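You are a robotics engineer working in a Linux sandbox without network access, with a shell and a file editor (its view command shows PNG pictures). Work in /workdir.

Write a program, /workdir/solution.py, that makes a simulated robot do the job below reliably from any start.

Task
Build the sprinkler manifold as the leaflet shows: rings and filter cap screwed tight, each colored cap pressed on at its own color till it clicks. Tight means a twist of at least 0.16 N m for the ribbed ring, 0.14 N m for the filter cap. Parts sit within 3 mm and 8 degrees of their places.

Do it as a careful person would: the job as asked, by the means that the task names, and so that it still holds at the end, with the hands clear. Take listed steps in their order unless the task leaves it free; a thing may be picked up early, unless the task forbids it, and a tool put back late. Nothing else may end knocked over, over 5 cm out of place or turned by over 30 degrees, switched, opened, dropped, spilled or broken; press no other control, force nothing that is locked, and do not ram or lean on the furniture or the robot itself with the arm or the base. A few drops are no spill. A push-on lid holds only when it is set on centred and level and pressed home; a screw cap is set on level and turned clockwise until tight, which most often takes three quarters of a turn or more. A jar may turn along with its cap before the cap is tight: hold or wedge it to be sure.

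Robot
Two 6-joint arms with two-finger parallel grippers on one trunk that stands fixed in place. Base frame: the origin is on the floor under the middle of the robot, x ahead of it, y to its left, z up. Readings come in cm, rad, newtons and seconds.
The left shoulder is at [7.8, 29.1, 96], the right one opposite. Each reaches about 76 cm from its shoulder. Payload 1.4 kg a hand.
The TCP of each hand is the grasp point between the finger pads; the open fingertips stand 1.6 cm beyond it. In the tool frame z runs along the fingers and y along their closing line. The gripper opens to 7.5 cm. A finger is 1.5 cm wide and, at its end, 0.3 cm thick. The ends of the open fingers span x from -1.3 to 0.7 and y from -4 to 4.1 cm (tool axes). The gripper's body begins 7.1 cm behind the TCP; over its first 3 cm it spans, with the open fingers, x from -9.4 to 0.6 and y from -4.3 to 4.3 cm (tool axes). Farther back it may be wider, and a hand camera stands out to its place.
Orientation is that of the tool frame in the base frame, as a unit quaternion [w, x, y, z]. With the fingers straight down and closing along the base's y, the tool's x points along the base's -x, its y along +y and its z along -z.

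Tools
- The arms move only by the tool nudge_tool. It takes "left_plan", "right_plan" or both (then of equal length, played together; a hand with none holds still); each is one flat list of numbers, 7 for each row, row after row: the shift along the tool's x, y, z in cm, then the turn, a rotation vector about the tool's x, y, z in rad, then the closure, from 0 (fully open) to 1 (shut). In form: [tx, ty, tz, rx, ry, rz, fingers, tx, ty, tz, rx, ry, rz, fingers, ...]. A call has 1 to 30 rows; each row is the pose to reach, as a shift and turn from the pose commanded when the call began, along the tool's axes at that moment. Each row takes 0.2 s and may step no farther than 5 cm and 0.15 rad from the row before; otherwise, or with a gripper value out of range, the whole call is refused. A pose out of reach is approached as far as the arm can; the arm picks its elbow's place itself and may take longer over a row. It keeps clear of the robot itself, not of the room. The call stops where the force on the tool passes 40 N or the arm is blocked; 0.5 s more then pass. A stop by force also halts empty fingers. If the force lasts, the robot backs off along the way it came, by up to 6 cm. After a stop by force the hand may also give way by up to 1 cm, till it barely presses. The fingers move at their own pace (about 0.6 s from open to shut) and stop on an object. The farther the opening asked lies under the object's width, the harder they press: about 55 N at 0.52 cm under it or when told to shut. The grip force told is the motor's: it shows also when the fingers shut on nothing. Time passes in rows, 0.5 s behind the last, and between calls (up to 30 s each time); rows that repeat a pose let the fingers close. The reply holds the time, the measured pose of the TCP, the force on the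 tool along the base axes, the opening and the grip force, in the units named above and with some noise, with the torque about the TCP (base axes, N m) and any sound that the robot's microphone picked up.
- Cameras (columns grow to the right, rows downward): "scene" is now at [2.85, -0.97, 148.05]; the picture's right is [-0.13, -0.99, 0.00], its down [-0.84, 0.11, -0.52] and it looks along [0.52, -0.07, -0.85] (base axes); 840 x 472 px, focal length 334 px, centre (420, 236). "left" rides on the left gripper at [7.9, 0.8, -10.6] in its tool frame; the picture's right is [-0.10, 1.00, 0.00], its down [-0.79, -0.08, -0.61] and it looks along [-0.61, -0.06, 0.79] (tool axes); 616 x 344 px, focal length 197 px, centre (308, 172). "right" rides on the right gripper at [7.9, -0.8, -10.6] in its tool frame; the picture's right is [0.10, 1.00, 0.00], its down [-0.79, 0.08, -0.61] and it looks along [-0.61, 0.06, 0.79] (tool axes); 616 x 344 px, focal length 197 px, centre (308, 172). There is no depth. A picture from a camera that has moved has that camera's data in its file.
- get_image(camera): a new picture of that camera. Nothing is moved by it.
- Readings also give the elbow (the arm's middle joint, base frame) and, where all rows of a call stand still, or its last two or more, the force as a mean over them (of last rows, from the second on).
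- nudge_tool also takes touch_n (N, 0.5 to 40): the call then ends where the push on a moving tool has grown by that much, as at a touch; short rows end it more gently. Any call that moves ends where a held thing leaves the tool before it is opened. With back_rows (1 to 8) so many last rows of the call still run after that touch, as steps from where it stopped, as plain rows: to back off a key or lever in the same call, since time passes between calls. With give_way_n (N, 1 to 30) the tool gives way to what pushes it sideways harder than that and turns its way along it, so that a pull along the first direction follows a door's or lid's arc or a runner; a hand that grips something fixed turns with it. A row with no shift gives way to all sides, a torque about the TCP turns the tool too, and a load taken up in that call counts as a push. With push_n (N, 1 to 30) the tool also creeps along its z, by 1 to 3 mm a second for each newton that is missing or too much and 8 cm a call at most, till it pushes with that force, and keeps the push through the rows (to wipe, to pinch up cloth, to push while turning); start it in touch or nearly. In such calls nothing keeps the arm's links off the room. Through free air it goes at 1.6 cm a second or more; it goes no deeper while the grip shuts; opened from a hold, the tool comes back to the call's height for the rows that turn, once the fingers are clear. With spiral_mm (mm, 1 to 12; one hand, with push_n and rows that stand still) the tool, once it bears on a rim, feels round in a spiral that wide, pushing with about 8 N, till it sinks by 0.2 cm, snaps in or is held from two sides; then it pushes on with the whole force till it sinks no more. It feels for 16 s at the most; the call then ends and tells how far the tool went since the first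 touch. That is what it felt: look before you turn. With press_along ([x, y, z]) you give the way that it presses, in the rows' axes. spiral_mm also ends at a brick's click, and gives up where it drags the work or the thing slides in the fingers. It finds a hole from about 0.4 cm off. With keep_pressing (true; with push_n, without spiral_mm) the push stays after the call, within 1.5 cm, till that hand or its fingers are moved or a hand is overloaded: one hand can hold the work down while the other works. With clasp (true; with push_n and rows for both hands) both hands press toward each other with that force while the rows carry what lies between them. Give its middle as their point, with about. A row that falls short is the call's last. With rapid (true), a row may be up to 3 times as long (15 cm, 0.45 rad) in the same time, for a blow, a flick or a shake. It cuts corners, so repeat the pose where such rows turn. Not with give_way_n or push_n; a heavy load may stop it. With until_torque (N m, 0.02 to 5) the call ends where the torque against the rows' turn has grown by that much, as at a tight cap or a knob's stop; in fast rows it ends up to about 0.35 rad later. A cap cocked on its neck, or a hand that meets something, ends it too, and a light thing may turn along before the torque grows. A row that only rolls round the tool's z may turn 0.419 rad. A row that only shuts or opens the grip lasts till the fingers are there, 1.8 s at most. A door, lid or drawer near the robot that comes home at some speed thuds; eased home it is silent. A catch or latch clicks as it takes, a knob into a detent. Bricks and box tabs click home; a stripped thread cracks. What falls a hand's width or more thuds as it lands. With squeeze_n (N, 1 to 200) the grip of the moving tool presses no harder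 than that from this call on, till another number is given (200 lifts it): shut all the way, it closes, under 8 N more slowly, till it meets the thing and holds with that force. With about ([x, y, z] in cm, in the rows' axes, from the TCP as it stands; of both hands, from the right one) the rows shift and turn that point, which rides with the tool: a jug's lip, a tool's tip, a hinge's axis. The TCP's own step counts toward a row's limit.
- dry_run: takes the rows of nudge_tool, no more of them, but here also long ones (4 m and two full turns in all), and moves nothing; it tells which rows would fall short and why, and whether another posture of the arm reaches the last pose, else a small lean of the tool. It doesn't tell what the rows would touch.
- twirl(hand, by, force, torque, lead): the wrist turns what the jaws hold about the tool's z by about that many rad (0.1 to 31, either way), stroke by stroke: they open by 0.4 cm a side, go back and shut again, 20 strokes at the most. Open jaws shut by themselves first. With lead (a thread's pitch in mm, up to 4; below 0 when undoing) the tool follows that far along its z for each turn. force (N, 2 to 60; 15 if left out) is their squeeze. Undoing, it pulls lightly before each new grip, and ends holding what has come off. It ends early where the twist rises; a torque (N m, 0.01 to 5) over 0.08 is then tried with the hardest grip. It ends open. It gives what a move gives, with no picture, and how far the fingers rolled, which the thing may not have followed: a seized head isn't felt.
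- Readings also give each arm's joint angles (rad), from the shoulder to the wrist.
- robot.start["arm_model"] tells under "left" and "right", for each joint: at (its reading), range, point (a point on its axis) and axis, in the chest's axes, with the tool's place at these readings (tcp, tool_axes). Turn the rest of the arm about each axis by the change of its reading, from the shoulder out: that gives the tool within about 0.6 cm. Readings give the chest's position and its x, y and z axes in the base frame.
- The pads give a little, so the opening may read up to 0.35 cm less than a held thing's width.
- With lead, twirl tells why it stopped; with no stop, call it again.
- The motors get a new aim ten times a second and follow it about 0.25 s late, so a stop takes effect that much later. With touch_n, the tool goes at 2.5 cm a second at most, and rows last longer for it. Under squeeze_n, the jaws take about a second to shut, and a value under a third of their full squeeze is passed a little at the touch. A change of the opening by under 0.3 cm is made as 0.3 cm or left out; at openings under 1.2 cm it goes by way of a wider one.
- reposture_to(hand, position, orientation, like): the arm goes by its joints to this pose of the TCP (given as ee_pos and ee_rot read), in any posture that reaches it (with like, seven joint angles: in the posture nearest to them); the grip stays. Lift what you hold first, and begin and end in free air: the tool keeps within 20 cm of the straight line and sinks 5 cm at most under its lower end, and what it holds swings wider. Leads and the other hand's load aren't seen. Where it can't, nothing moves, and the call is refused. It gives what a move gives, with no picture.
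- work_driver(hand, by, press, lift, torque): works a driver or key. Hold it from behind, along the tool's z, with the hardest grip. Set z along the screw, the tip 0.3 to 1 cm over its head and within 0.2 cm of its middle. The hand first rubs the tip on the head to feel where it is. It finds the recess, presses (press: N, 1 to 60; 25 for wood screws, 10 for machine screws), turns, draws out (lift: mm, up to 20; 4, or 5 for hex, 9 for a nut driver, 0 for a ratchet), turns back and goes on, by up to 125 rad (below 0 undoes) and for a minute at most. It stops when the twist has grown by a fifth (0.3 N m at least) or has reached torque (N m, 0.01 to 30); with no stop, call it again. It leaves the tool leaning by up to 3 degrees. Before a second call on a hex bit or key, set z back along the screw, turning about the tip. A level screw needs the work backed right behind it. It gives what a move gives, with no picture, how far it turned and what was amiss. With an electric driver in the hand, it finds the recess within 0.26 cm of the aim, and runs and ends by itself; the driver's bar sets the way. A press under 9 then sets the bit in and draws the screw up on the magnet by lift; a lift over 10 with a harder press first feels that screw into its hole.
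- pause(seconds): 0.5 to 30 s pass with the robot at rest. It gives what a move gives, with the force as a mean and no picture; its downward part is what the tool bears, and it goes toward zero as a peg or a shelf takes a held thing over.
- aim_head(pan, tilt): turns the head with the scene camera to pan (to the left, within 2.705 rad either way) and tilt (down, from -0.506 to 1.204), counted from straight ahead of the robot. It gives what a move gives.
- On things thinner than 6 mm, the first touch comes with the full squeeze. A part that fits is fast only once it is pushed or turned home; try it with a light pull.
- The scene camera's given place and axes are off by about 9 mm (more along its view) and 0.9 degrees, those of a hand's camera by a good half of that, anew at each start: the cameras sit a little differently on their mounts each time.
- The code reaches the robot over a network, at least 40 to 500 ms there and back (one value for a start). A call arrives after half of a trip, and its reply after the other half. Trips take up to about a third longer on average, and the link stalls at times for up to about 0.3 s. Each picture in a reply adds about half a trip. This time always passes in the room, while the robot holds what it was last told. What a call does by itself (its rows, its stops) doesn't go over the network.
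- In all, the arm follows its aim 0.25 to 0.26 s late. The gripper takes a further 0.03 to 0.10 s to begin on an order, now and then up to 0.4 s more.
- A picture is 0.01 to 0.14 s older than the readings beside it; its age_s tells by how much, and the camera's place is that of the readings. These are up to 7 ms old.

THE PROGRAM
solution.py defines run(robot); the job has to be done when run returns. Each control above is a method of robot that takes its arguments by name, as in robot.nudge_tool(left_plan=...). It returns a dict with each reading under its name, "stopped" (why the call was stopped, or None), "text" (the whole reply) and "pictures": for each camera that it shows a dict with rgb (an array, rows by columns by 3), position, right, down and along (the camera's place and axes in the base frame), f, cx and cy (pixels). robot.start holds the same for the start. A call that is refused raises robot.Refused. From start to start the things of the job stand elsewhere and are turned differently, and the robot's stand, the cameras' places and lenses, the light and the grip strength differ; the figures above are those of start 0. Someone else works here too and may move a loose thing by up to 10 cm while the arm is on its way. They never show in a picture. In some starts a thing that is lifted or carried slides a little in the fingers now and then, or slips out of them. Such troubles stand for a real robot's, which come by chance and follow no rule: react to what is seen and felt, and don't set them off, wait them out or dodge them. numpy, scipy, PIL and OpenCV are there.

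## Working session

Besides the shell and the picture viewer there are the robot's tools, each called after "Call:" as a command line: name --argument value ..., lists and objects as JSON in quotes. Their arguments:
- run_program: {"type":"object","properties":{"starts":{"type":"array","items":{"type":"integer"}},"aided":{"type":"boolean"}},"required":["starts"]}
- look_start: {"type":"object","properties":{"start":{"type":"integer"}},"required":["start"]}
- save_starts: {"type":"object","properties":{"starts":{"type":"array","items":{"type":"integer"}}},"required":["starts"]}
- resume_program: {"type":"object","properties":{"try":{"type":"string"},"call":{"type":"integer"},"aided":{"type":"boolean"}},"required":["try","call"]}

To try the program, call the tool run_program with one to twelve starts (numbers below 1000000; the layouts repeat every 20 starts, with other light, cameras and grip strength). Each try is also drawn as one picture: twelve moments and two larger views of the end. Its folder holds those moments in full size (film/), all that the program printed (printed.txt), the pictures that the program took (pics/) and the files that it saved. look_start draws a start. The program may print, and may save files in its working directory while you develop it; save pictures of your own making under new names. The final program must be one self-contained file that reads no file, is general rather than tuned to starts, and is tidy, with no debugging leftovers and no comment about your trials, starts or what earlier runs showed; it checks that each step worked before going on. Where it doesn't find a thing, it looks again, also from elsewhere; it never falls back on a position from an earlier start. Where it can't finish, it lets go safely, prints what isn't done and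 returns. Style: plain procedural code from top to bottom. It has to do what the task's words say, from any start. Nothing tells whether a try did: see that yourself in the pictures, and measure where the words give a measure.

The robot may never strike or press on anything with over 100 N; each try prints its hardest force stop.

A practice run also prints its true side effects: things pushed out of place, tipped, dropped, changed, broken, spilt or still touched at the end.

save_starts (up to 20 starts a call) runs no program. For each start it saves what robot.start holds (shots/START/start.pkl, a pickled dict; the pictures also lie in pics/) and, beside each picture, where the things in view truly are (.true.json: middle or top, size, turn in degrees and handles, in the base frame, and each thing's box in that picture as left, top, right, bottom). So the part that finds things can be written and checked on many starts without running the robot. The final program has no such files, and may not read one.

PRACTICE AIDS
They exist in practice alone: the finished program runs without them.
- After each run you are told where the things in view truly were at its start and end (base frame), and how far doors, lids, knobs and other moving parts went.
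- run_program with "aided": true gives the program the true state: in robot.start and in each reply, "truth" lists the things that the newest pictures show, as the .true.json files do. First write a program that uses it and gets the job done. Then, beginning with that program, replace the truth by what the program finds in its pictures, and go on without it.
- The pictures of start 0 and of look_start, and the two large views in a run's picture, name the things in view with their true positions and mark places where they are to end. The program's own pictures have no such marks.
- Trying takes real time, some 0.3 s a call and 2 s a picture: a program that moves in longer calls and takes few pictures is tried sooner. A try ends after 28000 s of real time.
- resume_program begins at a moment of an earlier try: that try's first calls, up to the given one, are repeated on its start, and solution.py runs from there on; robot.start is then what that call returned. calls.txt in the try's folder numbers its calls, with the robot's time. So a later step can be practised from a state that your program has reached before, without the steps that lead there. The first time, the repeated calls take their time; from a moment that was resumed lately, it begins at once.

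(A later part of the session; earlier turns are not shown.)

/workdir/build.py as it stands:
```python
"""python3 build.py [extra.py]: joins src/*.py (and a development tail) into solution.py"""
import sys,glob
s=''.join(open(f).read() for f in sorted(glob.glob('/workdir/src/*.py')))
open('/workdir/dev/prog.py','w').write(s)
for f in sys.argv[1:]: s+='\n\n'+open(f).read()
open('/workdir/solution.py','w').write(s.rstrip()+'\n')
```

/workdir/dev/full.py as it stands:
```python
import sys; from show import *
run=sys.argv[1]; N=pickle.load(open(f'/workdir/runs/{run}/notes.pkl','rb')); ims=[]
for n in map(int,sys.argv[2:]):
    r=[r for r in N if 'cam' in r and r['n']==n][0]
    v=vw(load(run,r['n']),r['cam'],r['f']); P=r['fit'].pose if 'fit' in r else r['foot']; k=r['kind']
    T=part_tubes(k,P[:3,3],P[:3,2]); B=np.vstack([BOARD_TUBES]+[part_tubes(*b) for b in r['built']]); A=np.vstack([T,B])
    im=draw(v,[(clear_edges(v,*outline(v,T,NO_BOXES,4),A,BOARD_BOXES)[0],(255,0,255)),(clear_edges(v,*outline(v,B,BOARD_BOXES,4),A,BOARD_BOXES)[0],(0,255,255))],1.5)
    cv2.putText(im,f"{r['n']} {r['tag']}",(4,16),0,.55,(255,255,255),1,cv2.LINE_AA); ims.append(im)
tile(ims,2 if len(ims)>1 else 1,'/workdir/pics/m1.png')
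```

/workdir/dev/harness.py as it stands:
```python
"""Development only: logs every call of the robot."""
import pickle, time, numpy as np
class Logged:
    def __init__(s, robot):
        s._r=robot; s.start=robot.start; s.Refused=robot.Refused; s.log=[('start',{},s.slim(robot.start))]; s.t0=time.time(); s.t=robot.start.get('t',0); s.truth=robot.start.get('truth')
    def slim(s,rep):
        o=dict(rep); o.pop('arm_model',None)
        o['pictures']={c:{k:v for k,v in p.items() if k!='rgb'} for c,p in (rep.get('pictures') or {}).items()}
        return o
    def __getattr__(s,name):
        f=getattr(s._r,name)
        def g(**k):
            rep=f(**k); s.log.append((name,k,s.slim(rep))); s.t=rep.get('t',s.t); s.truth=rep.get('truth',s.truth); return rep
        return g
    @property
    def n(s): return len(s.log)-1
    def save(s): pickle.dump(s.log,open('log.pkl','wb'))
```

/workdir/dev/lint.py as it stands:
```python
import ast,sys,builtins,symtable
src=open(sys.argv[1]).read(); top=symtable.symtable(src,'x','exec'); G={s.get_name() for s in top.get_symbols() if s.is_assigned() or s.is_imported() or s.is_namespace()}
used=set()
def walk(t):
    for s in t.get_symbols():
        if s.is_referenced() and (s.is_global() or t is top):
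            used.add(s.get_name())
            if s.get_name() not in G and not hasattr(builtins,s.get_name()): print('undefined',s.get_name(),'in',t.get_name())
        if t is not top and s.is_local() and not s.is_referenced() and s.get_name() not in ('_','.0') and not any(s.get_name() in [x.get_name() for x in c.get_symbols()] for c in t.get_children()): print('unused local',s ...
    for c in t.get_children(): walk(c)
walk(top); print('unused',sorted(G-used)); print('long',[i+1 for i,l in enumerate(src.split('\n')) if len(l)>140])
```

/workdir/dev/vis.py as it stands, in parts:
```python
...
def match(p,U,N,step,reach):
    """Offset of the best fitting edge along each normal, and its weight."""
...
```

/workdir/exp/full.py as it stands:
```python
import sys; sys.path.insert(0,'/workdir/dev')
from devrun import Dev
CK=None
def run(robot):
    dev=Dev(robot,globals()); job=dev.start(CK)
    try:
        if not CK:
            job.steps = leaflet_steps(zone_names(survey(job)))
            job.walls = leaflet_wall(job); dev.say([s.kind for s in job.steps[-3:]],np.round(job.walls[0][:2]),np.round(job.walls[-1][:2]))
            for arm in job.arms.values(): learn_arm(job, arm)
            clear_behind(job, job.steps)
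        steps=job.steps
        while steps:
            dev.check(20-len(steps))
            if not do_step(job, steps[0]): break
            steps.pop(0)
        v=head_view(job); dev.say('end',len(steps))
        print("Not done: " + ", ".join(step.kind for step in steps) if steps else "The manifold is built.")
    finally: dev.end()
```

```bash
cd /workdir; cat > release.py <<'EOF'
"""python3 release.py: joins src/*.py without the development hooks into solution.py"""
import glob,re
s=''.join(open(f).read() for f in sorted(glob.glob('/workdir/src/*.py')))
out=[l for l in s.split('\n') if not re.match(r'\s*job\.(note\(|say\(|event\(|room, )',l)]
s='\n'.join(out).rstrip()+'\n'
compile(s,'solution.py','exec')
open('/workdir/solution.py','w').write(s)
print(len(out),'lines; long:',[i+1 for i,l in enumerate(out) if len(l)>140])
EOF
python3 release.py; python3 dev/lint.py solution.py | head -20; cat dev/devrun.py | cut -c1-220
```

```text
1652 lines; long: [1563]
unused local foot in part_tubes
unused local axis in part_tubes
unused local near in detect
unused local within in detect
unused local least in detect
unused local wood in detect
unused local kind in locate
unused local wood in locate
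unused local along in rows_along
unused local opening in finger_corners
unused local side in finger_corners
unused local z in finger_corners
unused local thickness in finger_corners
unused local spare in obstacles
unused local opening in hand_balls
unused local low in hand_balls
unused local high in hand_balls
unused local thickness in hand_balls
unused local part in misses_at
unused local view in sits
"""Development only: notes, checkpoints."""
import sys,pickle,time,os,numpy as np
from harness import Logged
np.set_printoptions(precision=2,suppress=True,linewidth=200)
class Dev:
    def __init__(s,robot,G):
        s.robot=Logged(robot); s.G=G; s.notes=[]; s.base=0; s.cpu0=time.process_time()
    def start(s,ck=None):
        G=s.G
        if ck:
            job,s.base=pickle.load(open(f'/workdir/runs/{ck}.pkl','rb')); job.robot=s.robot
        else: job=G['begin'](s.robot)
        job.note=s.note; job.say=s.say; job.event=s.event; s.job=job
        for st in getattr(job,'steps',[]): st.fit=G[st.fit]
        return job
    def event(s,rep,short):
        h=' '.join(l for l in rep['text'].split('head pan')[-1].split('\n')[1:] if not l.startswith('stops so far'))[:200]
        if short or h or (rep['stopped'] and 'torque grew' not in rep['stopped']): s.say('!!',short and 'short',rep['stopped'],repr(h))
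    def say(s,*a): 
        with open('notes.txt','a') as f: print(s.base+s.robot.n,*a,file=f)
    def note(s,tag,arm,view=None,kind=None,fit=None,at=None):
        G=s.G; d=dict(tag=tag,n=s.robot.n,arm=arm.name,tool=G['here'](arm),opening=arm.opening,mount=arm.mount,kind=kind,force=arm.force,built=[(b.kind,b.at) for b in s.job.built]); o=[tag]
        if arm.held: d['foot']=G['held_foot'](arm); d['kind']=arm.held.kind
        if view is not None: d.update(cam=G['pose_of'](view.C,view.R),f=view.f,n=max(i for i,l in enumerate(s.robot.log) if l[0]=='get_image'))
        if fit is not None: d['fit']=fit; o+=[kind,fit.pose[:3,3],'d',fit.motion[:3],np.degrees(fit.motion[3:]).round(1),fit.count,round(fit.share,2)]
        elif arm.held: o+=[d['foot'][:3,3]-(0 if at is None else at*[1,1,0]),'F',arm.force.round(0),'tilt',round(float(np.arccos(min(1,-d['tool'][2,2]))),2)]
        T=s.robot.truth; T=T['things'] if isinstance(T,dict) else T
        if T and view is not None and d['kind']:
            p=fit.pose if fit is not None else d['foot']; c=[(G['placed'](s.job.room,np.array(t['centre'])),t) for t in T if d['kind'].split()[0] in t['name'].split() and (d['kind']=='filter cap')==(t['name']=='filter ca
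            if c:
                q,t=min(c,key=lambda x:np.linalg.norm(x[0][:2]-p[:2,3])); d['truth']=t; o+=['T',t['centre'][:2],round(t['foot_top_z'][0]-74,1),t['tilt']]
        s.notes.append(d); s.say(*o)
    def check(s,name):
        job=s.job; r,n=job.robot,job.note; job.robot=job.note=job.say=job.event=None
        for st in getattr(job,'steps',[]): st.fit=st.fit.__name__
        pickle.dump((job,s.base+s.robot.n),open(f'ck_{name}.pkl','wb')); job.robot,job.note,job.say=r,n,s.say; s.say('== checkpoint',name,'t',s.robot.t); s.save(); job.event=s.event
        for st in getattr(job,'steps',[]): st.fit=s.G[st.fit]
    def save(s): s.robot.save(); pickle.dump(s.notes,open('notes.pkl','wb'))
    def end(s): s.save(); print('wall',round(time.time()-s.robot.t0),'cpu',round(time.process_time()-s.cpu0),'t',s.robot.t)
```

Call:
run_program --starts '[300,302,307,308,314,315,316,318,319,324]'

```text
start 300: the program ran to its end; ended at 2087 s after 1173 calls; force stops 0; side effects: none; picture: runs/040_start300/film.png
truly, at the start (base frame, cm): valve diaphragm middle [48.3, 21.3, 74.8], turned 151.0 degrees; valve spring middle [35.2, 12.6, 74.8], turned 22.0 degrees; valve bonnet middle [35.8, -0.4, 75.3], turned 65.0 degrees; solenoid coil middle [34.4, -10.7, 75.5], turned 156.0 degrees; valve diaphragm middle [49.3, 14.0, 74.8], turned -108.0 degrees; valve spring middle [66.4, -21.6, 74.8], turned 136.0 degrees; valve bonnet middle [77.0, 25.1, 75.3], turned -143.0 degrees; solenoid coil middle [40.4, -51.7, 75.5], turned 127.0 degrees; valve diaphragm middle [58.6, 28.9, 74.8], turned -154.0 degrees; valve spring middle [38.8, -25.1, 74.8], turned -170.0 degrees; valve bonnet middle [77.0, 13.8, 75.3], turned 40.0 degrees; solenoid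 coil middle [57.9, -39.8, 75.5], turned -153.0 degrees; filter screen middle [64.8, 15.5, 76.8], turned 4.0 degrees; ribbed ring middle [42.7, -42.1, 74.7], turned 164.0 degrees; red zone cap middle [34.3, -25.2, 74.7], turned -141.0 degrees; ribbed ring middle [57.5, -51.6, 74.7], turned -29.0 degrees
truly, at the end (base frame, cm): valve bonnet middle [53.9, -10.0, 80.9], turned 39.0 degrees; solenoid coil middle [48.0, -10.0, 80.3], turned 147.0 degrees; valve bonnet middle [54.0, -18.6, 80.9], turned 148.0 degrees; solenoid coil middle [48.0, -18.7, 80.3], turned 175.0 degrees; valve bonnet middle [54.0, -27.4, 80.9], turned -34.0 degrees; solenoid coil middle [48.0, -27.4, 80.3], turned -139.0 degrees; ribbed ring middle [54.0, -10.0, 80.1], turned 176.0 degrees; red zone cap middle [48.0, -10.0, 82.6], turned -126.0 degrees; ribbed ring middle [54.0, -18.7, 80.1], turned -21.0 degrees; blue zone cap middle [48.0, -18.7, 82.6], turned -88.0 degrees; ribbed ring middle [54.0, -27.4, 80.2], turned 141.0 degrees; yellow zone cap middle [48.0, -27.4, 82.6], turned -5.0 degrees; filter cap middle [54.0, -1.0, 80.8], turned -131.0 degrees
The manifold is built.

start 302: the program ran to its end; ended at 2147 s after 1156 calls; force stops 0; side effects: none; picture: runs/040_start302/film.png
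truly, at the start (base frame, cm): valve diaphragm middle [40.6, -3.2, 74.8], turned -132.0 degrees; valve spring middle [49.5, 14.4, 74.8], turned 177.0 degrees; valve bonnet middle [47.3, 41.6, 75.3], turned -176.0 degrees; solenoid coil middle [49.9, -45.6, 75.5], turned 178.0 degrees; valve diaphragm middle [69.1, 22.4, 74.8], turned -139.0 degrees; valve spring middle [48.3, 20.7, 74.8], turned -114.0 degrees; valve bonnet middle [56.6, 35.8, 75.3], turned -112.0 degrees; solenoid coil middle [58.2, -45.0, 75.5], turned -78.0 degrees; valve diaphragm middle [57.3, 15.6, 74.8], turned -119.0 degrees; valve spring middle [73.3, -24.6, 74.8], turned 145.0 degrees; valve bonnet middle [44.9, 30.2, 75.3], turned 15.0 degrees; solenoid coil middle [75.2, -47.1, 75.5], turned -22.0 degrees; filter screen middle [69.0, 15.1, 76.8], turned 3.0 degrees; ribbed ring middle [43.1, -37.9, 74.7], turned -109.0 degrees; red zone cap middle [43.9, -26.5, 74.7], turned -12.0 degrees; ribbed ring middle [57.3, -36.9, 74.7], turned -91.0 degrees
truly, at the end (base frame, cm): valve bonnet middle [59.0, -22.4, 80.9], turned 97.0 degrees; solenoid coil middle [53.0, -13.7, 80.3], turned -145.0 degrees; valve bonnet middle [58.9, -5.0, 80.9], turned -152.0 degrees; solenoid coil middle [53.0, -5.0, 80.3], turned -37.0 degrees; valve bonnet middle [58.9, -13.7, 80.9], turned -53.0 degrees; solenoid coil middle [53.1, -22.4, 80.3], turned 1.0 degrees; ribbed ring middle [59.0, -13.7, 80.1], turned -121.0 degrees; red zone cap middle [53.0, -5.0, 82.6], turned 10.0 degrees; ribbed ring middle [59.0, -5.0, 80.1], turned -88.0 degrees; blue zone cap middle [53.0, -13.7, 82.6], turned -2.0 degrees; ribbed ring middle [59.0, -22.4, 80.2], turned 17.0 degrees; yellow zone cap middle [53.0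, -22.4, 82.6], turned -94.0 degrees; filter cap middle [59.0, 4.0, 80.8], turned -152.0 degrees
The manifold is built.

start 307: the program ran to its end; ended at 2032 s after 1262 calls; force stops 0; side effects: none; picture: runs/040_start307/film.png
truly, at the start (base frame, cm): valve diaphragm middle [34.6, -25.5, 74.8], turned 84.0 degrees; valve spring middle [65.6, -18.7, 74.8], turned 25.0 degrees; valve bonnet middle [58.3, 21.2, 75.3], turned 111.0 degrees; solenoid coil middle [42.9, -50.6, 75.5], turned 71.0 degrees; valve diaphragm middle [56.7, 12.5, 74.8], turned 100.0 degrees; valve spring middle [41.7, 2.4, 74.8], turned -98.0 degrees; valve bonnet middle [63.2, 5.5, 75.3], turned 152.0 degrees; solenoid coil middle [57.6, -63.0, 75.5], turned -128.0 degrees; valve diaphragm middle [35.4, -1.2, 74.8], turned 98.0 degrees; valve spring middle [48.2, -55.0, 74.8], turned 174.0 degrees; valve bonnet middle [42.4, 10.4, 75.3], turned -64.0 degrees; solenoid coil middle [53.8, -54.5, 75.5], turned -172.0 degrees; filter screen middle [35.6, -12.2, 76.8], turned 89.0 degrees; ribbed ring middle [42.0, -42.4, 74.7], turned -82.0 degrees; red zone cap middle [37.6, -36.1, 74.7], turned -27.0 degrees; ribbed ring middle [55.7, -45.0, 74.7], turned -179.0 degrees
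truly, at the end (base frame, cm): valve bonnet middle [54.0, -23.7, 80.9], turned 37.0 degrees; solenoid coil middle [48.0, -15.0, 80.3], turned 122.0 degrees; valve bonnet middle [54.0, -32.5, 80.9], turned 81.0 degrees; solenoid coil middle [48.1, -32.4, 80.3], turned -100.0 degrees; valve bonnet middle [54.1, -15.1, 80.9], turned -89.0 degrees; solenoid coil middle [47.9, -23.8, 80.3], turned -139.0 degrees; filter screen middle [54.1, -6.0, 79.0], turned 85.0 degrees; ribbed ring middle [54.0, -15.0, 80.1], turned -73.0 degrees; red zone cap middle [48.0, -15.0, 82.6], turned 1.0 degrees; ribbed ring middle [54.0, -23.7, 80.2], turned -166.0 degrees; blue zone cap middle [48.0, -23.7, 82.6], turned 81.0 degrees; ribbed ring middle [54.0, -32.4, 80.2], turned -35.0 degrees; yellow zone cap middle [48.0, -32.4, 82.6], turned -137.0 degrees; filter cap middle [54.0, -6.0, 80.8], turned -144.0 degrees
The manifold is built.

start 308: the program ran to its end; ended at 1988 s after 1106 calls; force stops 0; side effects: none; picture: runs/040_start308/film.png
truly, at the start (base frame, cm): valve diaphragm middle [30.3, 10.3, 74.8], turned 147.0 degrees; valve spring middle [32.5, 0.6, 74.8], turned -28.0 degrees; valve bonnet middle [51.0, 4.7, 75.3], turned 119.0 degrees; solenoid coil middle [29.4, -53.5, 75.5], turned 142.0 degrees; valve diaphragm middle [65.8, 8.4, 74.8], turned 154.0 degrees; valve spring middle [60.6, -21.6, 74.8], turned 73.0 degrees; valve bonnet middle [63.6, -4.9, 75.3], turned 6.0 degrees; solenoid coil middle [32.6, -59.6, 75.5], turned 168.0 degrees; valve diaphragm middle [45.1, 24.0, 74.8], turned 60.0 degrees; valve spring middle [33.7, -7.6, 74.8], turned 96.0 degrees; valve bonnet middle [31.3, 27.0, 75.3], turned -35.0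 degrees; solenoid coil middle [66.0, -47.8, 75.5], turned 26.0 degrees; filter screen middle [56.2, 26.6, 76.8], turned 85.0 degrees; ribbed ring middle [38.2, -45.5, 74.7], turned -108.0 degrees; red zone cap middle [34.3, -34.1, 74.7], turned -175.0 degrees; ribbed ring middle [52.2, -44.7, 74.7], turned 85.0 degrees
truly, at the end (base frame, cm): valve bonnet middle [49.1, -14.9, 80.9], turned 99.0 degrees; solenoid coil middle [43.0, -15.0, 80.3], turned -150.0 degrees; valve bonnet middle [49.0, -32.3, 80.9], turned -7.0 degrees; solenoid coil middle [43.0, -23.7, 80.3], turned -135.0 degrees; valve bonnet middle [49.1, -23.6, 80.9], turned -97.0 degrees; solenoid coil middle [42.9, -32.4, 80.3], turned 45.0 degrees; ribbed ring middle [49.0, -23.7, 80.1], turned -102.0 degrees; red zone cap middle [43.0, -15.0, 82.6], turned -122.0 degrees; ribbed ring middle [49.0, -15.0, 80.1], turned 95.0 degrees; blue zone cap middle [43.0, -23.7, 82.6], turned -105.0 degrees; ribbed ring middle [49.0, -32.4, 80.1], turned -62.0 degrees; yellow zone cap middle [43.0, -32.4, 82.6], turned 15.0 degrees; filter cap middle [49.0, -6.0, 80.8], turned 49.0 degrees
The manifold is built.

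start 314: the program ran to its end; ended at 1658 s after 1074 calls; force stops 0; side effects: none; picture: runs/040_start314/film.png
truly, at the start (base frame, cm): valve diaphragm middle [43.2, 16.2, 74.8], turned -160.0 degrees; valve spring middle [21.0, -6.7, 74.8], turned -67.0 degrees; valve bonnet middle [61.2, 19.4, 75.3], turned 147.0 degrees; solenoid coil middle [28.0, -28.2, 75.5], turned 8.0 degrees; valve diaphragm middle [26.9, 31.6, 74.8], turned -56.0 degrees; valve spring middle [26.6, -6.3, 74.8], turned 22.0 degrees; valve bonnet middle [30.4, 19.0, 75.3], turned -53.0 degrees; solenoid coil middle [48.2, -50.0, 75.5], turned 81.0 degrees; valve diaphragm middle [48.9, 24.2, 74.8], turned -68.0 degrees; valve spring middle [56.6, -7.2, 74.8], turned -113.0 degrees; valve bonnet middle [40.8, 31.1, 75.3], turned 60.0 degrees; solenoid coil middle [53.8, -28.0, 75.5], turned -174.0 degrees; filter screen middle [56.0, 10.1, 76.8], turned -82.0 degrees; ribbed ring middle [32.3, -40.4, 74.7], turned 38.0 degrees; red zone cap middle [23.2, -12.7, 74.7], turned -138.0 degrees; ribbed ring middle [43.4, -35.5, 74.7], turned -43.0 degrees
truly, at the end (base frame, cm): valve bonnet middle [44.0, -22.4, 80.9], turned 49.0 degrees; solenoid coil middle [38.0, -22.4, 80.3], turned -17.0 degrees; valve bonnet middle [44.0, -13.7, 80.9], turned -105.0 degrees; solenoid coil middle [38.0, -5.0, 80.3], turned 146.0 degrees; valve bonnet middle [44.1, -5.0, 80.9], turned 13.0 degrees; solenoid coil middle [38.0, -13.7, 80.3], turned -146.0 degrees; ribbed ring middle [44.0, -13.7, 80.2], turned 84.0 degrees; red zone cap middle [38.0, -5.0, 82.6], turned -121.0 degrees; ribbed ring middle [44.0, -5.0, 80.2], turned -14.0 degrees; blue zone cap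 middle [38.0, -13.7, 82.6], turned 125.0 degrees; ribbed ring middle [44.0, -22.4, 80.2], turned -173.0 degrees; yellow zone cap middle [38.0, -22.4, 82.6], turned -121.0 degrees; filter cap middle [44.0, 4.0, 80.8], turned 121.0 degrees
The manifold is built.

start 315: the program ran to its end; ended at 2003 s after 1215 calls; force stops 0; side effects: none; picture: runs/040_start315/film.png
truly, at the start (base frame, cm): valve diaphragm middle [32.8, -5.3, 74.8], turned -25.0 degrees; valve spring middle [44.3, 0.1, 74.8], turned -130.0 degrees; valve bonnet middle [33.6, 15.7, 75.3], turned 106.0 degrees; solenoid coil middle [26.1, -64.8, 75.5], turned -79.0 degrees; valve diaphragm middle [27.1, -24.7, 74.8], turned -127.0 degrees; valve spring middle [29.1, 0.9, 74.8], turned -116.0 degrees; valve bonnet middle [50.9, 4.3, 75.3], turned 102.0 degrees; solenoid coil middle [34.4, -62.9, 75.5], turned -99.0 degrees; valve diaphragm middle [56.9, 12.9, 74.8], turned 154.0 degrees; valve spring middle [25.1, -46.9, 74.8], turned -109.0 degrees; valve bonnet middle [26.1, -17.9, 75.3], turned -93.0 degrees; solenoid coil middle [31.9, -73.3, 75.5], turned -128.0 degrees; filter screen middle [53.6, -6.8, 76.8], turned -135.0 degrees; ribbed ring middle [26.4, -57.0, 74.7], turned 68.0 degrees; red zone cap middle [36.8, -52.5, 74.7], turned -96.0 degrees; ribbed ring middle [45.8, -55.9, 74.7], turned -97.0 degrees
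truly, at the end (base frame, cm): valve bonnet middle [44.0, -33.7, 80.9], turned 40.0 degrees; solenoid coil middle [38.0, -25.1, 80.3], turned -13.0 degrees; valve bonnet middle [44.0, -42.4, 80.9], turned 47.0 degrees; solenoid coil middle [38.0, -33.8, 80.3], turned -57.0 degrees; valve bonnet middle [44.0, -25.0, 80.9], turned -93.0 degrees; solenoid coil middle [38.0, -42.4, 80.3], turned -95.0 degrees; ribbed ring middle [44.0, -25.0, 80.2], turned 124.0 degrees; red zone cap middle [38.0, -25.0, 82.6], turned -53.0 degrees; ribbed ring middle [44.0, -33.7, 80.2], turned -71.0 degrees; blue zone cap middle [38.0, -33.7, 82.6], turned -62.0 degrees; ribbed ring middle [44.0, -42.4, 80.2], turned 53.0 degrees; yellow zone cap middle [38.0, -42.4, 82.6], turned -101.0 degrees; filter cap middle [44.0, -16.0, 80.8], turned 65.0 degrees
The manifold is built.

start 316: the program ran to its end; ended at 2041 s after 1134 calls; force stops 0; side effects: none; picture: runs/040_start316/film.png
truly, at the start (base frame, cm): valve diaphragm middle [70.4, -0.3, 74.8], turned 74.0 degrees; valve spring middle [71.9, -24.9, 74.8], turned -78.0 degrees; valve bonnet middle [71.8, 19.1, 75.3], turned 99.0 degrees; solenoid coil middle [36.8, -30.4, 75.5], turned -83.0 degrees; valve diaphragm middle [70.5, 6.8, 74.8], turned 5.0 degrees; valve spring middle [41.3, -43.5, 74.8], turned 159.0 degrees; valve bonnet middle [56.5, 9.0, 75.3], turned -112.0 degrees; solenoid coil middle [35.3, -52.2, 75.5], turned 55.0 degrees; valve diaphragm middle [40.0, 24.3, 74.8], turned -75.0 degrees; valve spring middle [36.9, -35.6, 74.8], turned 99.0 degrees; valve bonnet middle [41.0, -0.4, 75.3], turned 10.0 degrees; solenoid coil middle [57.1, -51.3, 75.5], turned 168.0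 degrees; filter screen middle [34.7, 7.7, 76.8], turned 65.0 degrees; ribbed ring middle [41.5, -49.5, 74.7], turned -90.0 degrees; red zone cap middle [32.1, -35.8, 74.7], turned -141.0 degrees; ribbed ring middle [50.0, -49.4, 74.7], turned 134.0 degrees
truly, at the end (base frame, cm): valve bonnet middle [54.0, -37.3, 80.9], turned 11.0 degrees; solenoid coil middle [48.0, -20.0, 80.3], turned -69.0 degrees; valve bonnet middle [54.0, -28.6, 80.9], turned -149.0 degrees; solenoid coil middle [48.0, -28.7, 80.3], turned 93.0 degrees; valve bonnet middle [54.0, -20.0, 80.9], turned -17.0 degrees; solenoid coil middle [47.9, -37.4, 80.3], turned -179.0 degrees; ribbed ring middle [54.0, -20.0, 80.2], turned -49.0 degrees; red zone cap middle [48.0, -20.0, 82.6], turned -116.0 degrees; ribbed ring middle [54.0, -28.7, 80.1], turned 130.0 degrees; blue zone cap middle [48.0, -28.7, 82.6], turned -88.0 degrees; ribbed ring middle [54.0, -37.4, 80.1], turned 148.0 degrees; yellow zone cap middle [48.0, -37.4, 82.6], turned -137.0 degrees; filter cap middle [54.0, -11.0, 80.8], turned 166.0 degrees
The manifold is built.

start 318: the program ran to its end; ended at 2280 s after 1194 calls; force stops 0; side effects: none; picture: runs/040_start318/film.png
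truly, at the start (base frame, cm): valve diaphragm middle [31.9, 6.4, 74.8], turned -83.0 degrees; valve spring middle [59.6, 0.2, 74.8], turned 98.0 degrees; valve bonnet middle [49.8, 18.7, 75.3], turned 76.0 degrees; solenoid coil middle [68.6, -37.4, 75.5], turned 73.0 degrees; valve diaphragm middle [56.9, 16.0, 74.8], turned -93.0 degrees; valve spring middle [36.3, -0.9, 74.8], turned 46.0 degrees; valve bonnet middle [46.7, 9.9, 75.3], turned 175.0 degrees; solenoid coil middle [37.1, -22.9, 75.5], turned 53.0 degrees; valve diaphragm middle [37.8, 14.6, 74.8], turned -133.0 degrees; valve spring middle [36.0, -5.8, 74.8], turned 180.0 degrees; valve bonnet middle [41.7, 21.5, 75.3], turned 104.0 degrees; solenoid coil middle [32.7, -47.5, 75.5], turned 137.0 degrees; filter screen middle [56.1, 24.0, 76.8], turned -91.0 degrees; ribbed ring middle [42.1, -49.7, 74.7], turned -106.0 degrees; red zone cap middle [38.9, -32.8, 74.7], turned -103.0 degrees; ribbed ring middle [57.2, -46.9, 74.7], turned -105.0 degrees
truly, at the end (base frame, cm): valve bonnet middle [53.9, -32.3, 80.9], turned 4.0 degrees; solenoid coil middle [48.0, -32.4, 80.3], turned 70.0 degrees; valve bonnet middle [54.0, -15.0, 80.9], turned 150.0 degrees; solenoid coil middle [47.9, -15.0, 80.3], turned 59.0 degrees; valve bonnet middle [54.0, -23.7, 80.9], turned 56.0 degrees; solenoid coil middle [48.0, -23.7, 80.3], turned -180.0 degrees; filter screen middle [54.0, -6.1, 79.0], turned -122.0 degrees; ribbed ring middle [54.0, -15.0, 80.2], turned -58.0 degrees; red zone cap middle [48.0, -15.0, 82.6], turned -83.0 degrees; ribbed ring middle [54.0, -23.7, 80.2], turned -94.0 degrees; blue zone cap middle [48.0, -23.7, 82.6], turned 128.0 degrees; ribbed ring middle [54.0, -32.4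, 80.1], turned -47.0 degrees; yellow zone cap middle [48.0, -32.4, 82.6], turned -162.0 degrees; filter cap middle [54.0, -6.0, 80.8], turned 73.0 degrees
The manifold is built.

start 319: the program ran to its end; ended at 987 s after 556 calls; force stops 0; side effects: none; picture: runs/040_start319/film.png
truly, at the start (base frame, cm): valve diaphragm middle [35.3, 10.2, 74.8], turned -23.0 degrees; valve spring middle [65.6, -13.7, 74.8], turned 18.0 degrees; valve bonnet middle [32.8, 17.6, 75.3], turned -99.0 degrees; solenoid coil middle [64.1, -32.5, 75.5], turned -101.0 degrees; valve diaphragm middle [53.0, 12.5, 74.8], turned 138.0 degrees; valve spring middle [39.0, -12.7, 74.8], turned 177.0 degrees; valve bonnet middle [62.0, 9.1, 75.3], turned 27.0 degrees; solenoid coil middle [35.5, -48.1, 75.5], turned -16.0 degrees; valve diaphragm middle [49.2, 23.7, 74.8], turned 109.0 degrees; valve spring middle [33.6, -27.4, 74.8], turned -123.0 degrees; valve bonnet middle [39.2, 29.3, 75.3], turned 87.0 degrees; solenoid coil middle [42.1, -54.9, 75.5], turned 114.0 degrees; filter screen middle [71.6, 8.5, 76.8], turned 96.0 degrees; ribbed ring middle [42.6, -40.3, 74.7], turned 94.0 degrees; red zone cap middle [38.3, -19.9, 74.7], turned 105.0 degrees; ribbed ring middle [51.1, -40.7, 74.7], turned 27.0 degrees
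truly, at the end (base frame, cm): valve diaphragm middle [54.0, -10.1, 80.0], turned -51.0 degrees; valve spring middle [65.6, -13.7, 74.8], turned 18.0 degrees; valve bonnet middle [32.8, 17.6, 75.3], turned -99.0 degrees; solenoid coil middle [64.1, -32.5, 75.5], turned -101.0 degrees; valve diaphragm middle [54.1, -18.7, 80.0], turned 113.0 degrees; valve spring middle [54.0, -10.1, 80.4], turned -174.0 degrees; valve bonnet middle [62.0, 9.1, 75.3], turned 27.0 degrees; solenoid coil middle [35.5, -48.1, 75.5], turned -16.0 degrees; valve diaphragm middle [53.9, -27.4, 80.0], turned 76.0 degrees; valve spring middle [38.5, -61.8, 74.9], turned 140.0 degrees; valve bonnet middle [39.2, 29.3, 75.3], turned 87.0 degrees; solenoid coil middle [42.1, -54.9, 75.5], turned 114.0 degrees; filter screen middle [54.1, -1.0, 79.0], turned 36.0 degrees; ribbed ring middle [42.6, -40.3, 74.7], turned 94.0 degrees; red zone cap middle [38.3, -19.9, 74.7], turned 105.0 degrees; ribbed ring middle [51.1, -40.7, 74.7], turned 27.0 degrees
Not done: spring, spring, bonnet, bonnet, bonnet, filter cap, ring, ring, ring, coil, coil, coil, red cap, blue cap, yellow cap

start 324: the program ran to its end; ended at 1701 s after 1116 calls; force stops 1, the hardest at 42 N; side effects: none; picture: runs/040_start324/film.png
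truly, at the start (base frame, cm): valve diaphragm middle [39.3, 8.5, 74.8], turned 76.0 degrees; valve spring middle [47.7, -4.9, 74.8], turned 128.0 degrees; valve bonnet middle [40.4, -1.5, 75.3], turned -106.0 degrees; solenoid coil middle [38.9, -44.1, 75.5], turned 8.0 degrees; valve diaphragm middle [47.1, 6.2, 74.8], turned 47.0 degrees; valve spring middle [67.8, -7.3, 74.8], turned 94.0 degrees; valve bonnet middle [36.9, -19.6, 75.3], turned -83.0 degrees; solenoid coil middle [60.2, -71.4, 75.5], turned -30.0 degrees; valve diaphragm middle [54.4, 8.8, 74.8], turned -175.0 degrees; valve spring middle [44.9, -49.7, 74.8], turned -174.0 degrees; valve bonnet middle [60.0, 16.5, 75.3], turned -37.0 degrees; solenoid coil middle [67.1, -50.3, 75.5], turned -118.0 degrees; filter screen middle [36.6, -8.4, 76.8], turned -101.0 degrees; ribbed ring middle [40.4, -55.4, 74.7], turned 80.0 degrees; red zone cap middle [36.2, -27.7, 74.7], turned -23.0 degrees; ribbed ring middle [50.2, -60.8, 74.7], turned -144.0 degrees
truly, at the end (base frame, cm): valve bonnet middle [54.0, -33.6, 80.9], turned -150.0 degrees; solenoid coil middle [48.0, -25.0, 80.3], turned 38.0 degrees; valve bonnet middle [54.0, -25.0, 80.9], turned -98.0 degrees; solenoid coil middle [48.0, -42.4, 80.3], turned 3.0 degrees; valve bonnet middle [54.0, -42.4, 80.9], turned -133.0 degrees; solenoid coil middle [48.0, -33.7, 80.3], turned -110.0 degrees; filter screen middle [54.0, -16.0, 79.0], turned -120.0 degrees; ribbed ring middle [54.0, -25.0, 80.2], turned 122.0 degrees; red zone cap middle [48.0, -25.0, 82.6], turned -21.0 degrees; ribbed ring middle [54.0, -33.7, 80.1], turned -124.0 degrees; blue zone cap middle [48.0, -33.7, 82.6], turned 59.0 degrees; ribbed ring middle [54.0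, -42.4, 80.2], turned -99.0 degrees; yellow zone cap middle [48.0, -42.4, 82.6], turned 11.0 degrees; filter cap middle [54.0, -16.0, 80.8], turned 44.0 degrees
The manifold is built.
```

```bash
cd /workdir; mkdir -p keep; cp solution.py keep/solution_040.py; cp -r src keep/src_040; ls runs/040_start319 | head; ls runs/040_start319/pics | wc -l; cat runs/040_start319/printed.txt | cut -c1-200; sed -n 1,3p runs/040_start319/calls.txt | cut -c1-400; cat dev/calls.py | cut -c1-200
```

```text
calls.txt
film
film.png
pics
printed.txt
solution.py
224
Not done: spring, spring, bonnet, bonnet, bonnet, filter cap, ring, ring, ring, coil, coil, coil, red cap, blue cap, yellow cap
1 4.3 s nudge_tool
2 5.3 s reposture_to
3 9.2 s nudge_tool
import sys; from show import *
run,a,b=sys.argv[1],int(sys.argv[2]),int(sys.argv[3]); h=sys.argv[4] if len(sys.argv)>4 else 'right'
log=pickle.load(open(f'/workdir/runs/{run}/log.pkl','rb')); prev=None
for i,(name,k,r) in enumerate(log):
    if name=='get_image':
        if a<=i<=b: print(i,'image')
        continue
    P=read_pose(r,h)
    if a<=i<=b and prev is not None:
        pl=np.reshape(k.get(h+'_plan',np.zeros(7)),(-1,7)); txt=r['text'].split('head pan')[-1].split('\n',1)[-1] if '\n' in r['text'].split('head pan')[-1] else ''
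        print(i,len(pl),'cmd',(prev[:3,:3]@pl[-1,:3]*10).round(1),'got',((P-prev)[:3,3]*10).round(1),'rot',np.degrees(motion_between(prev,P)[3:]).round(1),'F',r[h+'_ft_force'],'M',r[h+'_moment'],r[h+'
    prev=P
```

View /workdir/runs/040_start319/film.png

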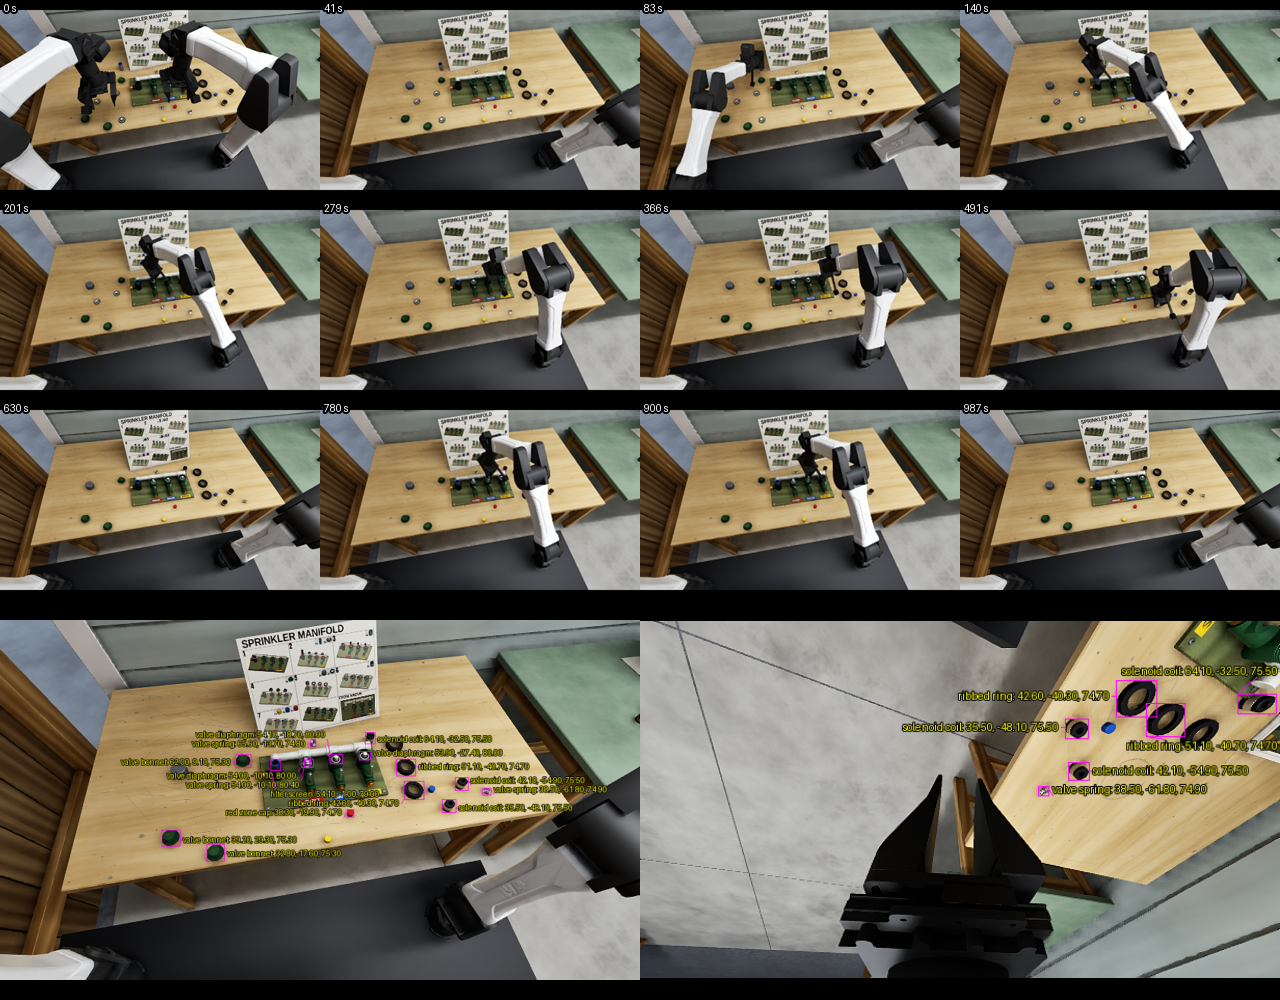

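```bash
cd /workdir; python3 build.py exp/full.py; cat dev/summ.py | cut -c1-250; cat dev/show.py | cut -c1-250
```

```text
import sys,re
for run in sys.argv[1:]:
    print('##',run); o=[]; t0=0
    L=open(f'/workdir/runs/{run}/notes.txt').read().splitlines()
    def flush():
        if o: print('  ',' '.join(o)); o.clear()
    last=None;cnt=0
    for l in L:
        w=l.split()
        if len(w)<2: continue
        if w[1]=='==': (flush() if int(w[3] if w[3].isdigit() else 0) in (0,4,7,10,14,17) else 0); o.append(f'|{w[3]}@{w[0]}')
        elif w[1]=='take': o.append('T'+w[2][:3]+w[3 if w[3] in('left','right') else 4][0].upper()+w[-1])
        elif w[1]=='seen': o.append('.') if not o or not o[-1].startswith('.') else o.__setitem__(-1,o[-1]+'.')
        elif w[1]=='recover': o.append('REC')
        elif w[1]=='renew' and w[2]=='False': o.append('NORENEW')
        elif w[1]=='sought': o.append('SOUGHT')
        elif w[1]=='down': o.append('down')
        elif w[1]=='plan': o.append('RAKE')
        elif w[1]=='learned': o.append('L'+w[2][0]+w[3])
        elif w[1]=='stroke': o.append('s'+w[2]) if not o[-1].startswith('s') else o.__setitem__(-1,'s'+w[2]+'/'+w[6])
        elif w[1]=='!!' and 'torque grew' not in l:
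            k='!short' if 'short' in l else '@' if 'it sank and' in l else '' if 'snap' in l and 'None' in l else '!'+l.split('hand):')[-1][:50]
            if o and o[-1].rstrip('+')==k: o[-1]+='+'*(len(o[-1])<len(k)+5)
            else: o.append(k)
        elif w[1]=='placed': o.append('P'+l.split(']')[3].split('T')[0].split()[-1])
        elif w[1]=='likeness' and float(w[2])<.7: o.append('LIKE'+w[2])
        elif w[1]=='end': o.append(l)
    flush()
import sys; sys.path.insert(0,'/workdir/dev')
from prog import *
from crop import tile
import pickle,json,glob
np.set_printoptions(precision=2,suppress=True,linewidth=200)
_idx={}
def load(run,n):
    if run not in _idx:
        log=pickle.load(open(f'/workdir/runs/{run}/log.pkl','rb'))
        fs=sorted([f for f in glob.glob(f'/workdir/runs/{run}/pics/*.png') if '/000_' not in f],key=lambda f:int(f.split('/')[-1].split('_')[0]))
        ns=[i for i,l in enumerate(log) if l[0]=='get_image']; k=len(log[0][2]['pictures']) if len(fs)>len(ns) and not glob.glob(f'/workdir/runs/{run}/pics/000_*') or len(fs)==len(ns)+1 else 0; fs=fs[k:]
        _idx[run]=dict(zip(ns,fs))
    return cv2.imread(_idx[run][n])[...,::-1].copy()
def vw(rgb,cam,f):
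    h,w=rgb.shape[:2]
    return SimpleNamespace(rgb=rgb.astype(np.float32),f=f,centre=np.array([w/2,h/2]),C=cam[:3,3],R=cam[:3,:3],hidden=np.zeros((h,w),np.uint8))
def draw(v,pts=None,sc=2,box=None,gamma=0.7,rot=True,col=(255,0,255)):
    h,w=v.rgb.shape[:2]; x0,y0,x1,y1=box or (0,0,w,h)
    im=cv2.warpAffine(v.rgb,np.array([[sc,0,-sc*x0+(sc-1)/2],[0,sc,-sc*y0+(sc-1)/2.]]),(int((x1-x0)*sc),int((y1-y0)*sc)),flags=cv2.INTER_CUBIC)
    im=np.ascontiguousarray((255*(np.clip(im,0,255)/255)**gamma).astype(np.uint8)[...,::-1])
    for P,c in (pts if isinstance(pts,list) else [(pts,col)]):
        if P is None or len(P)==0: continue
        for u in (project(v,P)-[x0,y0])*sc-0.5:
            if np.abs(u).max()<5000: cv2.circle(im,tuple(int(round(a*4)) for a in u),4,c,-1,cv2.LINE_AA,2)
    return np.ascontiguousarray(im[::-1,::-1]) if rot else im
def edges(v,tubes,boxes=BOARD_BOXES,gap=4): return clear_edges(v,*outline(v,tubes,boxes,gap),tubes,boxes)[0]
```

Call:
run_program --starts '[319]' --aided true

```text
start 319: the program ran to its end; ended at 1963 s after 1128 calls; force stops 0; side effects: none; picture: runs/041_start319/film.png
truly, at the start (base frame, cm): valve diaphragm middle [35.3, 10.2, 74.8], turned -23.0 degrees; valve spring middle [65.6, -13.7, 74.8], turned 18.0 degrees; valve bonnet middle [32.8, 17.6, 75.3], turned -99.0 degrees; solenoid coil middle [64.1, -32.5, 75.5], turned -101.0 degrees; valve diaphragm middle [53.0, 12.5, 74.8], turned 138.0 degrees; valve spring middle [39.0, -12.7, 74.8], turned 177.0 degrees; valve bonnet middle [62.0, 9.1, 75.3], turned 27.0 degrees; solenoid coil middle [35.5, -48.1, 75.5], turned -16.0 degrees; valve diaphragm middle [49.2, 23.7, 74.8], turned 109.0 degrees; valve spring middle [33.6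, -27.4, 74.8], turned -123.0 degrees; valve bonnet middle [39.2, 29.3, 75.3], turned 87.0 degrees; solenoid coil middle [42.1, -54.9, 75.5], turned 114.0 degrees; filter screen middle [71.6, 8.5, 76.8], turned 96.0 degrees; ribbed ring middle [42.6, -40.3, 74.7], turned 94.0 degrees; red zone cap middle [38.3, -19.9, 74.7], turned 105.0 degrees; ribbed ring middle [51.1, -40.7, 74.7], turned 27.0 degrees
truly, at the end (base frame, cm): valve bonnet middle [54.0, -10.1, 80.9], turned -134.0 degrees; solenoid coil middle [48.0, -27.4, 80.3], turned -93.0 degrees; valve bonnet middle [54.1, -27.4, 80.9], turned -37.0 degrees; solenoid coil middle [48.0, -18.8, 80.3], turned 27.0 degrees; valve bonnet middle [54.0, -18.6, 80.9], turned 13.0 degrees; solenoid coil middle [47.9, -10.0, 80.3], turned 172.0 degrees; ribbed ring middle [54.0, -18.7, 80.1], turned 88.0 degrees; red zone cap middle [48.0, -10.0, 82.6], turned 113.0 degrees; ribbed ring middle [54.0, -10.0, 80.1], turned 36.0 degrees; blue zone cap middle [48.0, -18.7, 82.6], turned 40.0 degrees; ribbed ring middle [54.0, -27.4, 80.1], turned -80.0 degrees; yellow zone cap middle [48.0, -27.4, 82.6], turned -8.0 degrees; filter cap middle [54.0, -1.0, 80.8], turned -150.0 degrees
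The manifold is built.
wall 1781 cpu 49 t 1962.3
```

```bash
cd /workdir/dev; python3 summ.py 041_start319 | cut -c1-400; grep -n "spring" ../runs/041_start319/notes.txt | cut -c1-200 | head -50
```

```text
## 041_start319
   Ll6 Lr6
   |0@30 TscrL1.0 down TscrR0.45 . P0.92 |1@88 TdiaR0.3 . P0.9 |2@129 TdiaR0.7 . P0.84 |3@166 TdiaL0.0 down TdiaR0.2 . P0.88
   |4@238 TsprR0.3 . P0.87 |5@281 TsprR0.2 @ . P0.53 LIKE0.65 |6@317 TsprR0.6 down TsprR0.2 . P0.8 LIKE0.6
   |7@387 TbonR0.35 . P0.89 |8@419 TbonL0.0 down TbonR0.25 . P0.89 |9@474 TbonL0.55 down TbonR0.2 . P0.86
   |10@541 TfilL0.5 s13.2/4.28 P0.78 |11@658 TrinR0.3 s13.6/5.36 P0.71 |12@738 TrinR0.25 s13.6/5.44 P0.68 |13@807 TrinR0.4 s13.7/5.36 P0.64
   |14@882 TcoiR0.2 . P0.9 |15@916 TcoiR0.15 . P0.94 |16@949 TcoiR0.5 . P0.97
   |17@986 TredR0.2 @ .  P0.93 |18@1030 TbluR0.15 .  P0.97 |19@1078 TyelR0.1 .  P1.0 1128 end 0
3:5 stock [('bonnet', -13, 44), ('red cap', -14, -6), ('blue cap', -10, -32), ('filter cap', 8, 42), ('bonnet', -20, 32), ('yellow cap', -21, 2), ('diaphragm', -17, 24), ('bonnet', 9, 24), ('ring', 8,
80:238 take spring right [-13.54   1.6    0.  ] 0.3
81:240 table spring [-13.45   1.69  -0.04] d [ 0.02 -0.   -0.04] [-0. -0.  0.] 60 0.97 T [39.0, -12.7] 0.0 0
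82:248 touch spring -0.06 [ 0. -0.  7.] 0.05 0.3
83:252 table spring [-13.35   1.63   0.05] d [ 0.1  -0.05  0.05] [-0. -0. -0.] 66 0.93 T [39.0, -12.7] 0.0 0
84:254 table spring [-13.32   1.57  -0.04] d [ 0.02 -0.08 -0.04] [-0. -0. -0.] 62 0.79 T [39.0, -12.7] 0.0 0
85:257 held spring [-13.33   1.61   1.93] d [0.04 0.01 0.02] [ 0.1 -0.2 -0. ] 20 1.0 T [38.9, -12.7] 1.9 0
89:281 placed spring [1.55 4.18 5.5 ] d [ 0.04 -0.04  0.  ] [ 0.  0. -0.] 39 0.87 T [53.9, -10.1] 5.6 0
92:281 take spring right [-18.95 -13.1    0.  ] 0.2
93:283 table spring [-18.95 -13.15  -0.03] d [ 0.06 -0.06 -0.03] [ 0. -0. -0.] 56 0.9 T [33.6, -27.4] 0.0 0
94:293 touch spring -0.28 [-2. -0. 10.] -0.14 0.2
95:296 table spring [-18.75 -13.09  -0.  ] d [ 0.09  0.02 -0.  ] [-0. -0.  0.] 67 0.93 T [33.6, -27.4] 0.0 0
96:299 table spring [-18.85 -13.07  -0.03] d [-0.08  0.03 -0.03] [-0. -0. -0.] 71 0.91 T [33.6, -27.4] 0.0 0
97:302 held spring [-18.84 -13.04   1.9 ] d [ 0.03  0.04 -0.04] [ 0.  -0.1 -0. ] 29 1.0 T [33.5, -27.4] 1.9 0
102:317 placed spring [ 1.6  -4.57  5.5 ] d [ 0.06 -0.14  0.  ] [-0. -0. -0.] 29 0.53 T [54.1, -18.8] 5.6 0
105:317 stage spring [-17. -46.   0.] 2.129240497677978
106:317 take spring right [13.21  0.55  0.  ] 0.6
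108:320 table spring [13.19  0.6   0.  ] d [-0.01  0.05  0.  ] [ 0. -0. -0.] 64 1.0 T [65.6, -13.7] 0.0 0
109:323 table spring [13.12  0.65 -0.1 ] d [-0.07  0.06 -0.1 ] [ 0.  0. -0.] 45 0.98 T [65.6, -13.7] 0.0 0
110:328 table spring [13.14  0.65  0.  ] d [0. 0. 0.] [0. 0. 0.] 0 0.0 T [65.6, -13.7] 0.0 0
111:331 held spring [13.09  0.79  1.91] d [0.04 0.05 0.08] [ 0.3 -0.4  0. ] 23 1.0 T [65.6, -13.8] 1.8 0
113:334 held spring [-16.78 -45.77   1.99] d [ 0.04 -0.06 -0.05] [ 0.3  0.4 -0. ] 35 1.0 T [35.6, -60.0] 1.9 0
115:341 take spring right [-16.85 -46.19  -0.  ] 0.2
116:343 table spring [-16.76 -46.01   0.03] d [0.09 0.02 0.03] [-0. -0.  0.] 60 0.97 T [35.6, -60.3] 0.0 0
117:353 touch spring -0.15 [-3.  3.  9.] -0.02 0.19
118:356 table spring [-16.7  -46.16   0.06] d [-0.02 -0.1   0.06] [-0.  0.  0.] 67 0.93 T [35.6, -60.3] 0.0 0
119:360 table spring [-16.72 -46.15   0.  ] d [-0.05  0.02  0.  ] [ 0. -0.  0.] 72 0.92 T [35.6, -60.3] 0.0 0
120:363 held spring [-16.86 -46.07   1.88] d [-0.    0.01 -0.04] [ 0.  0. -0.] 28 0.97 T [35.5, -60.1] 1.9 0
125:387 placed spring [  1.63 -13.06   5.51] d [0.11 0.09 0.01] [ 0. -0.  0.] 33 0.8 T [53.8, -27.5] 5.8 17
```

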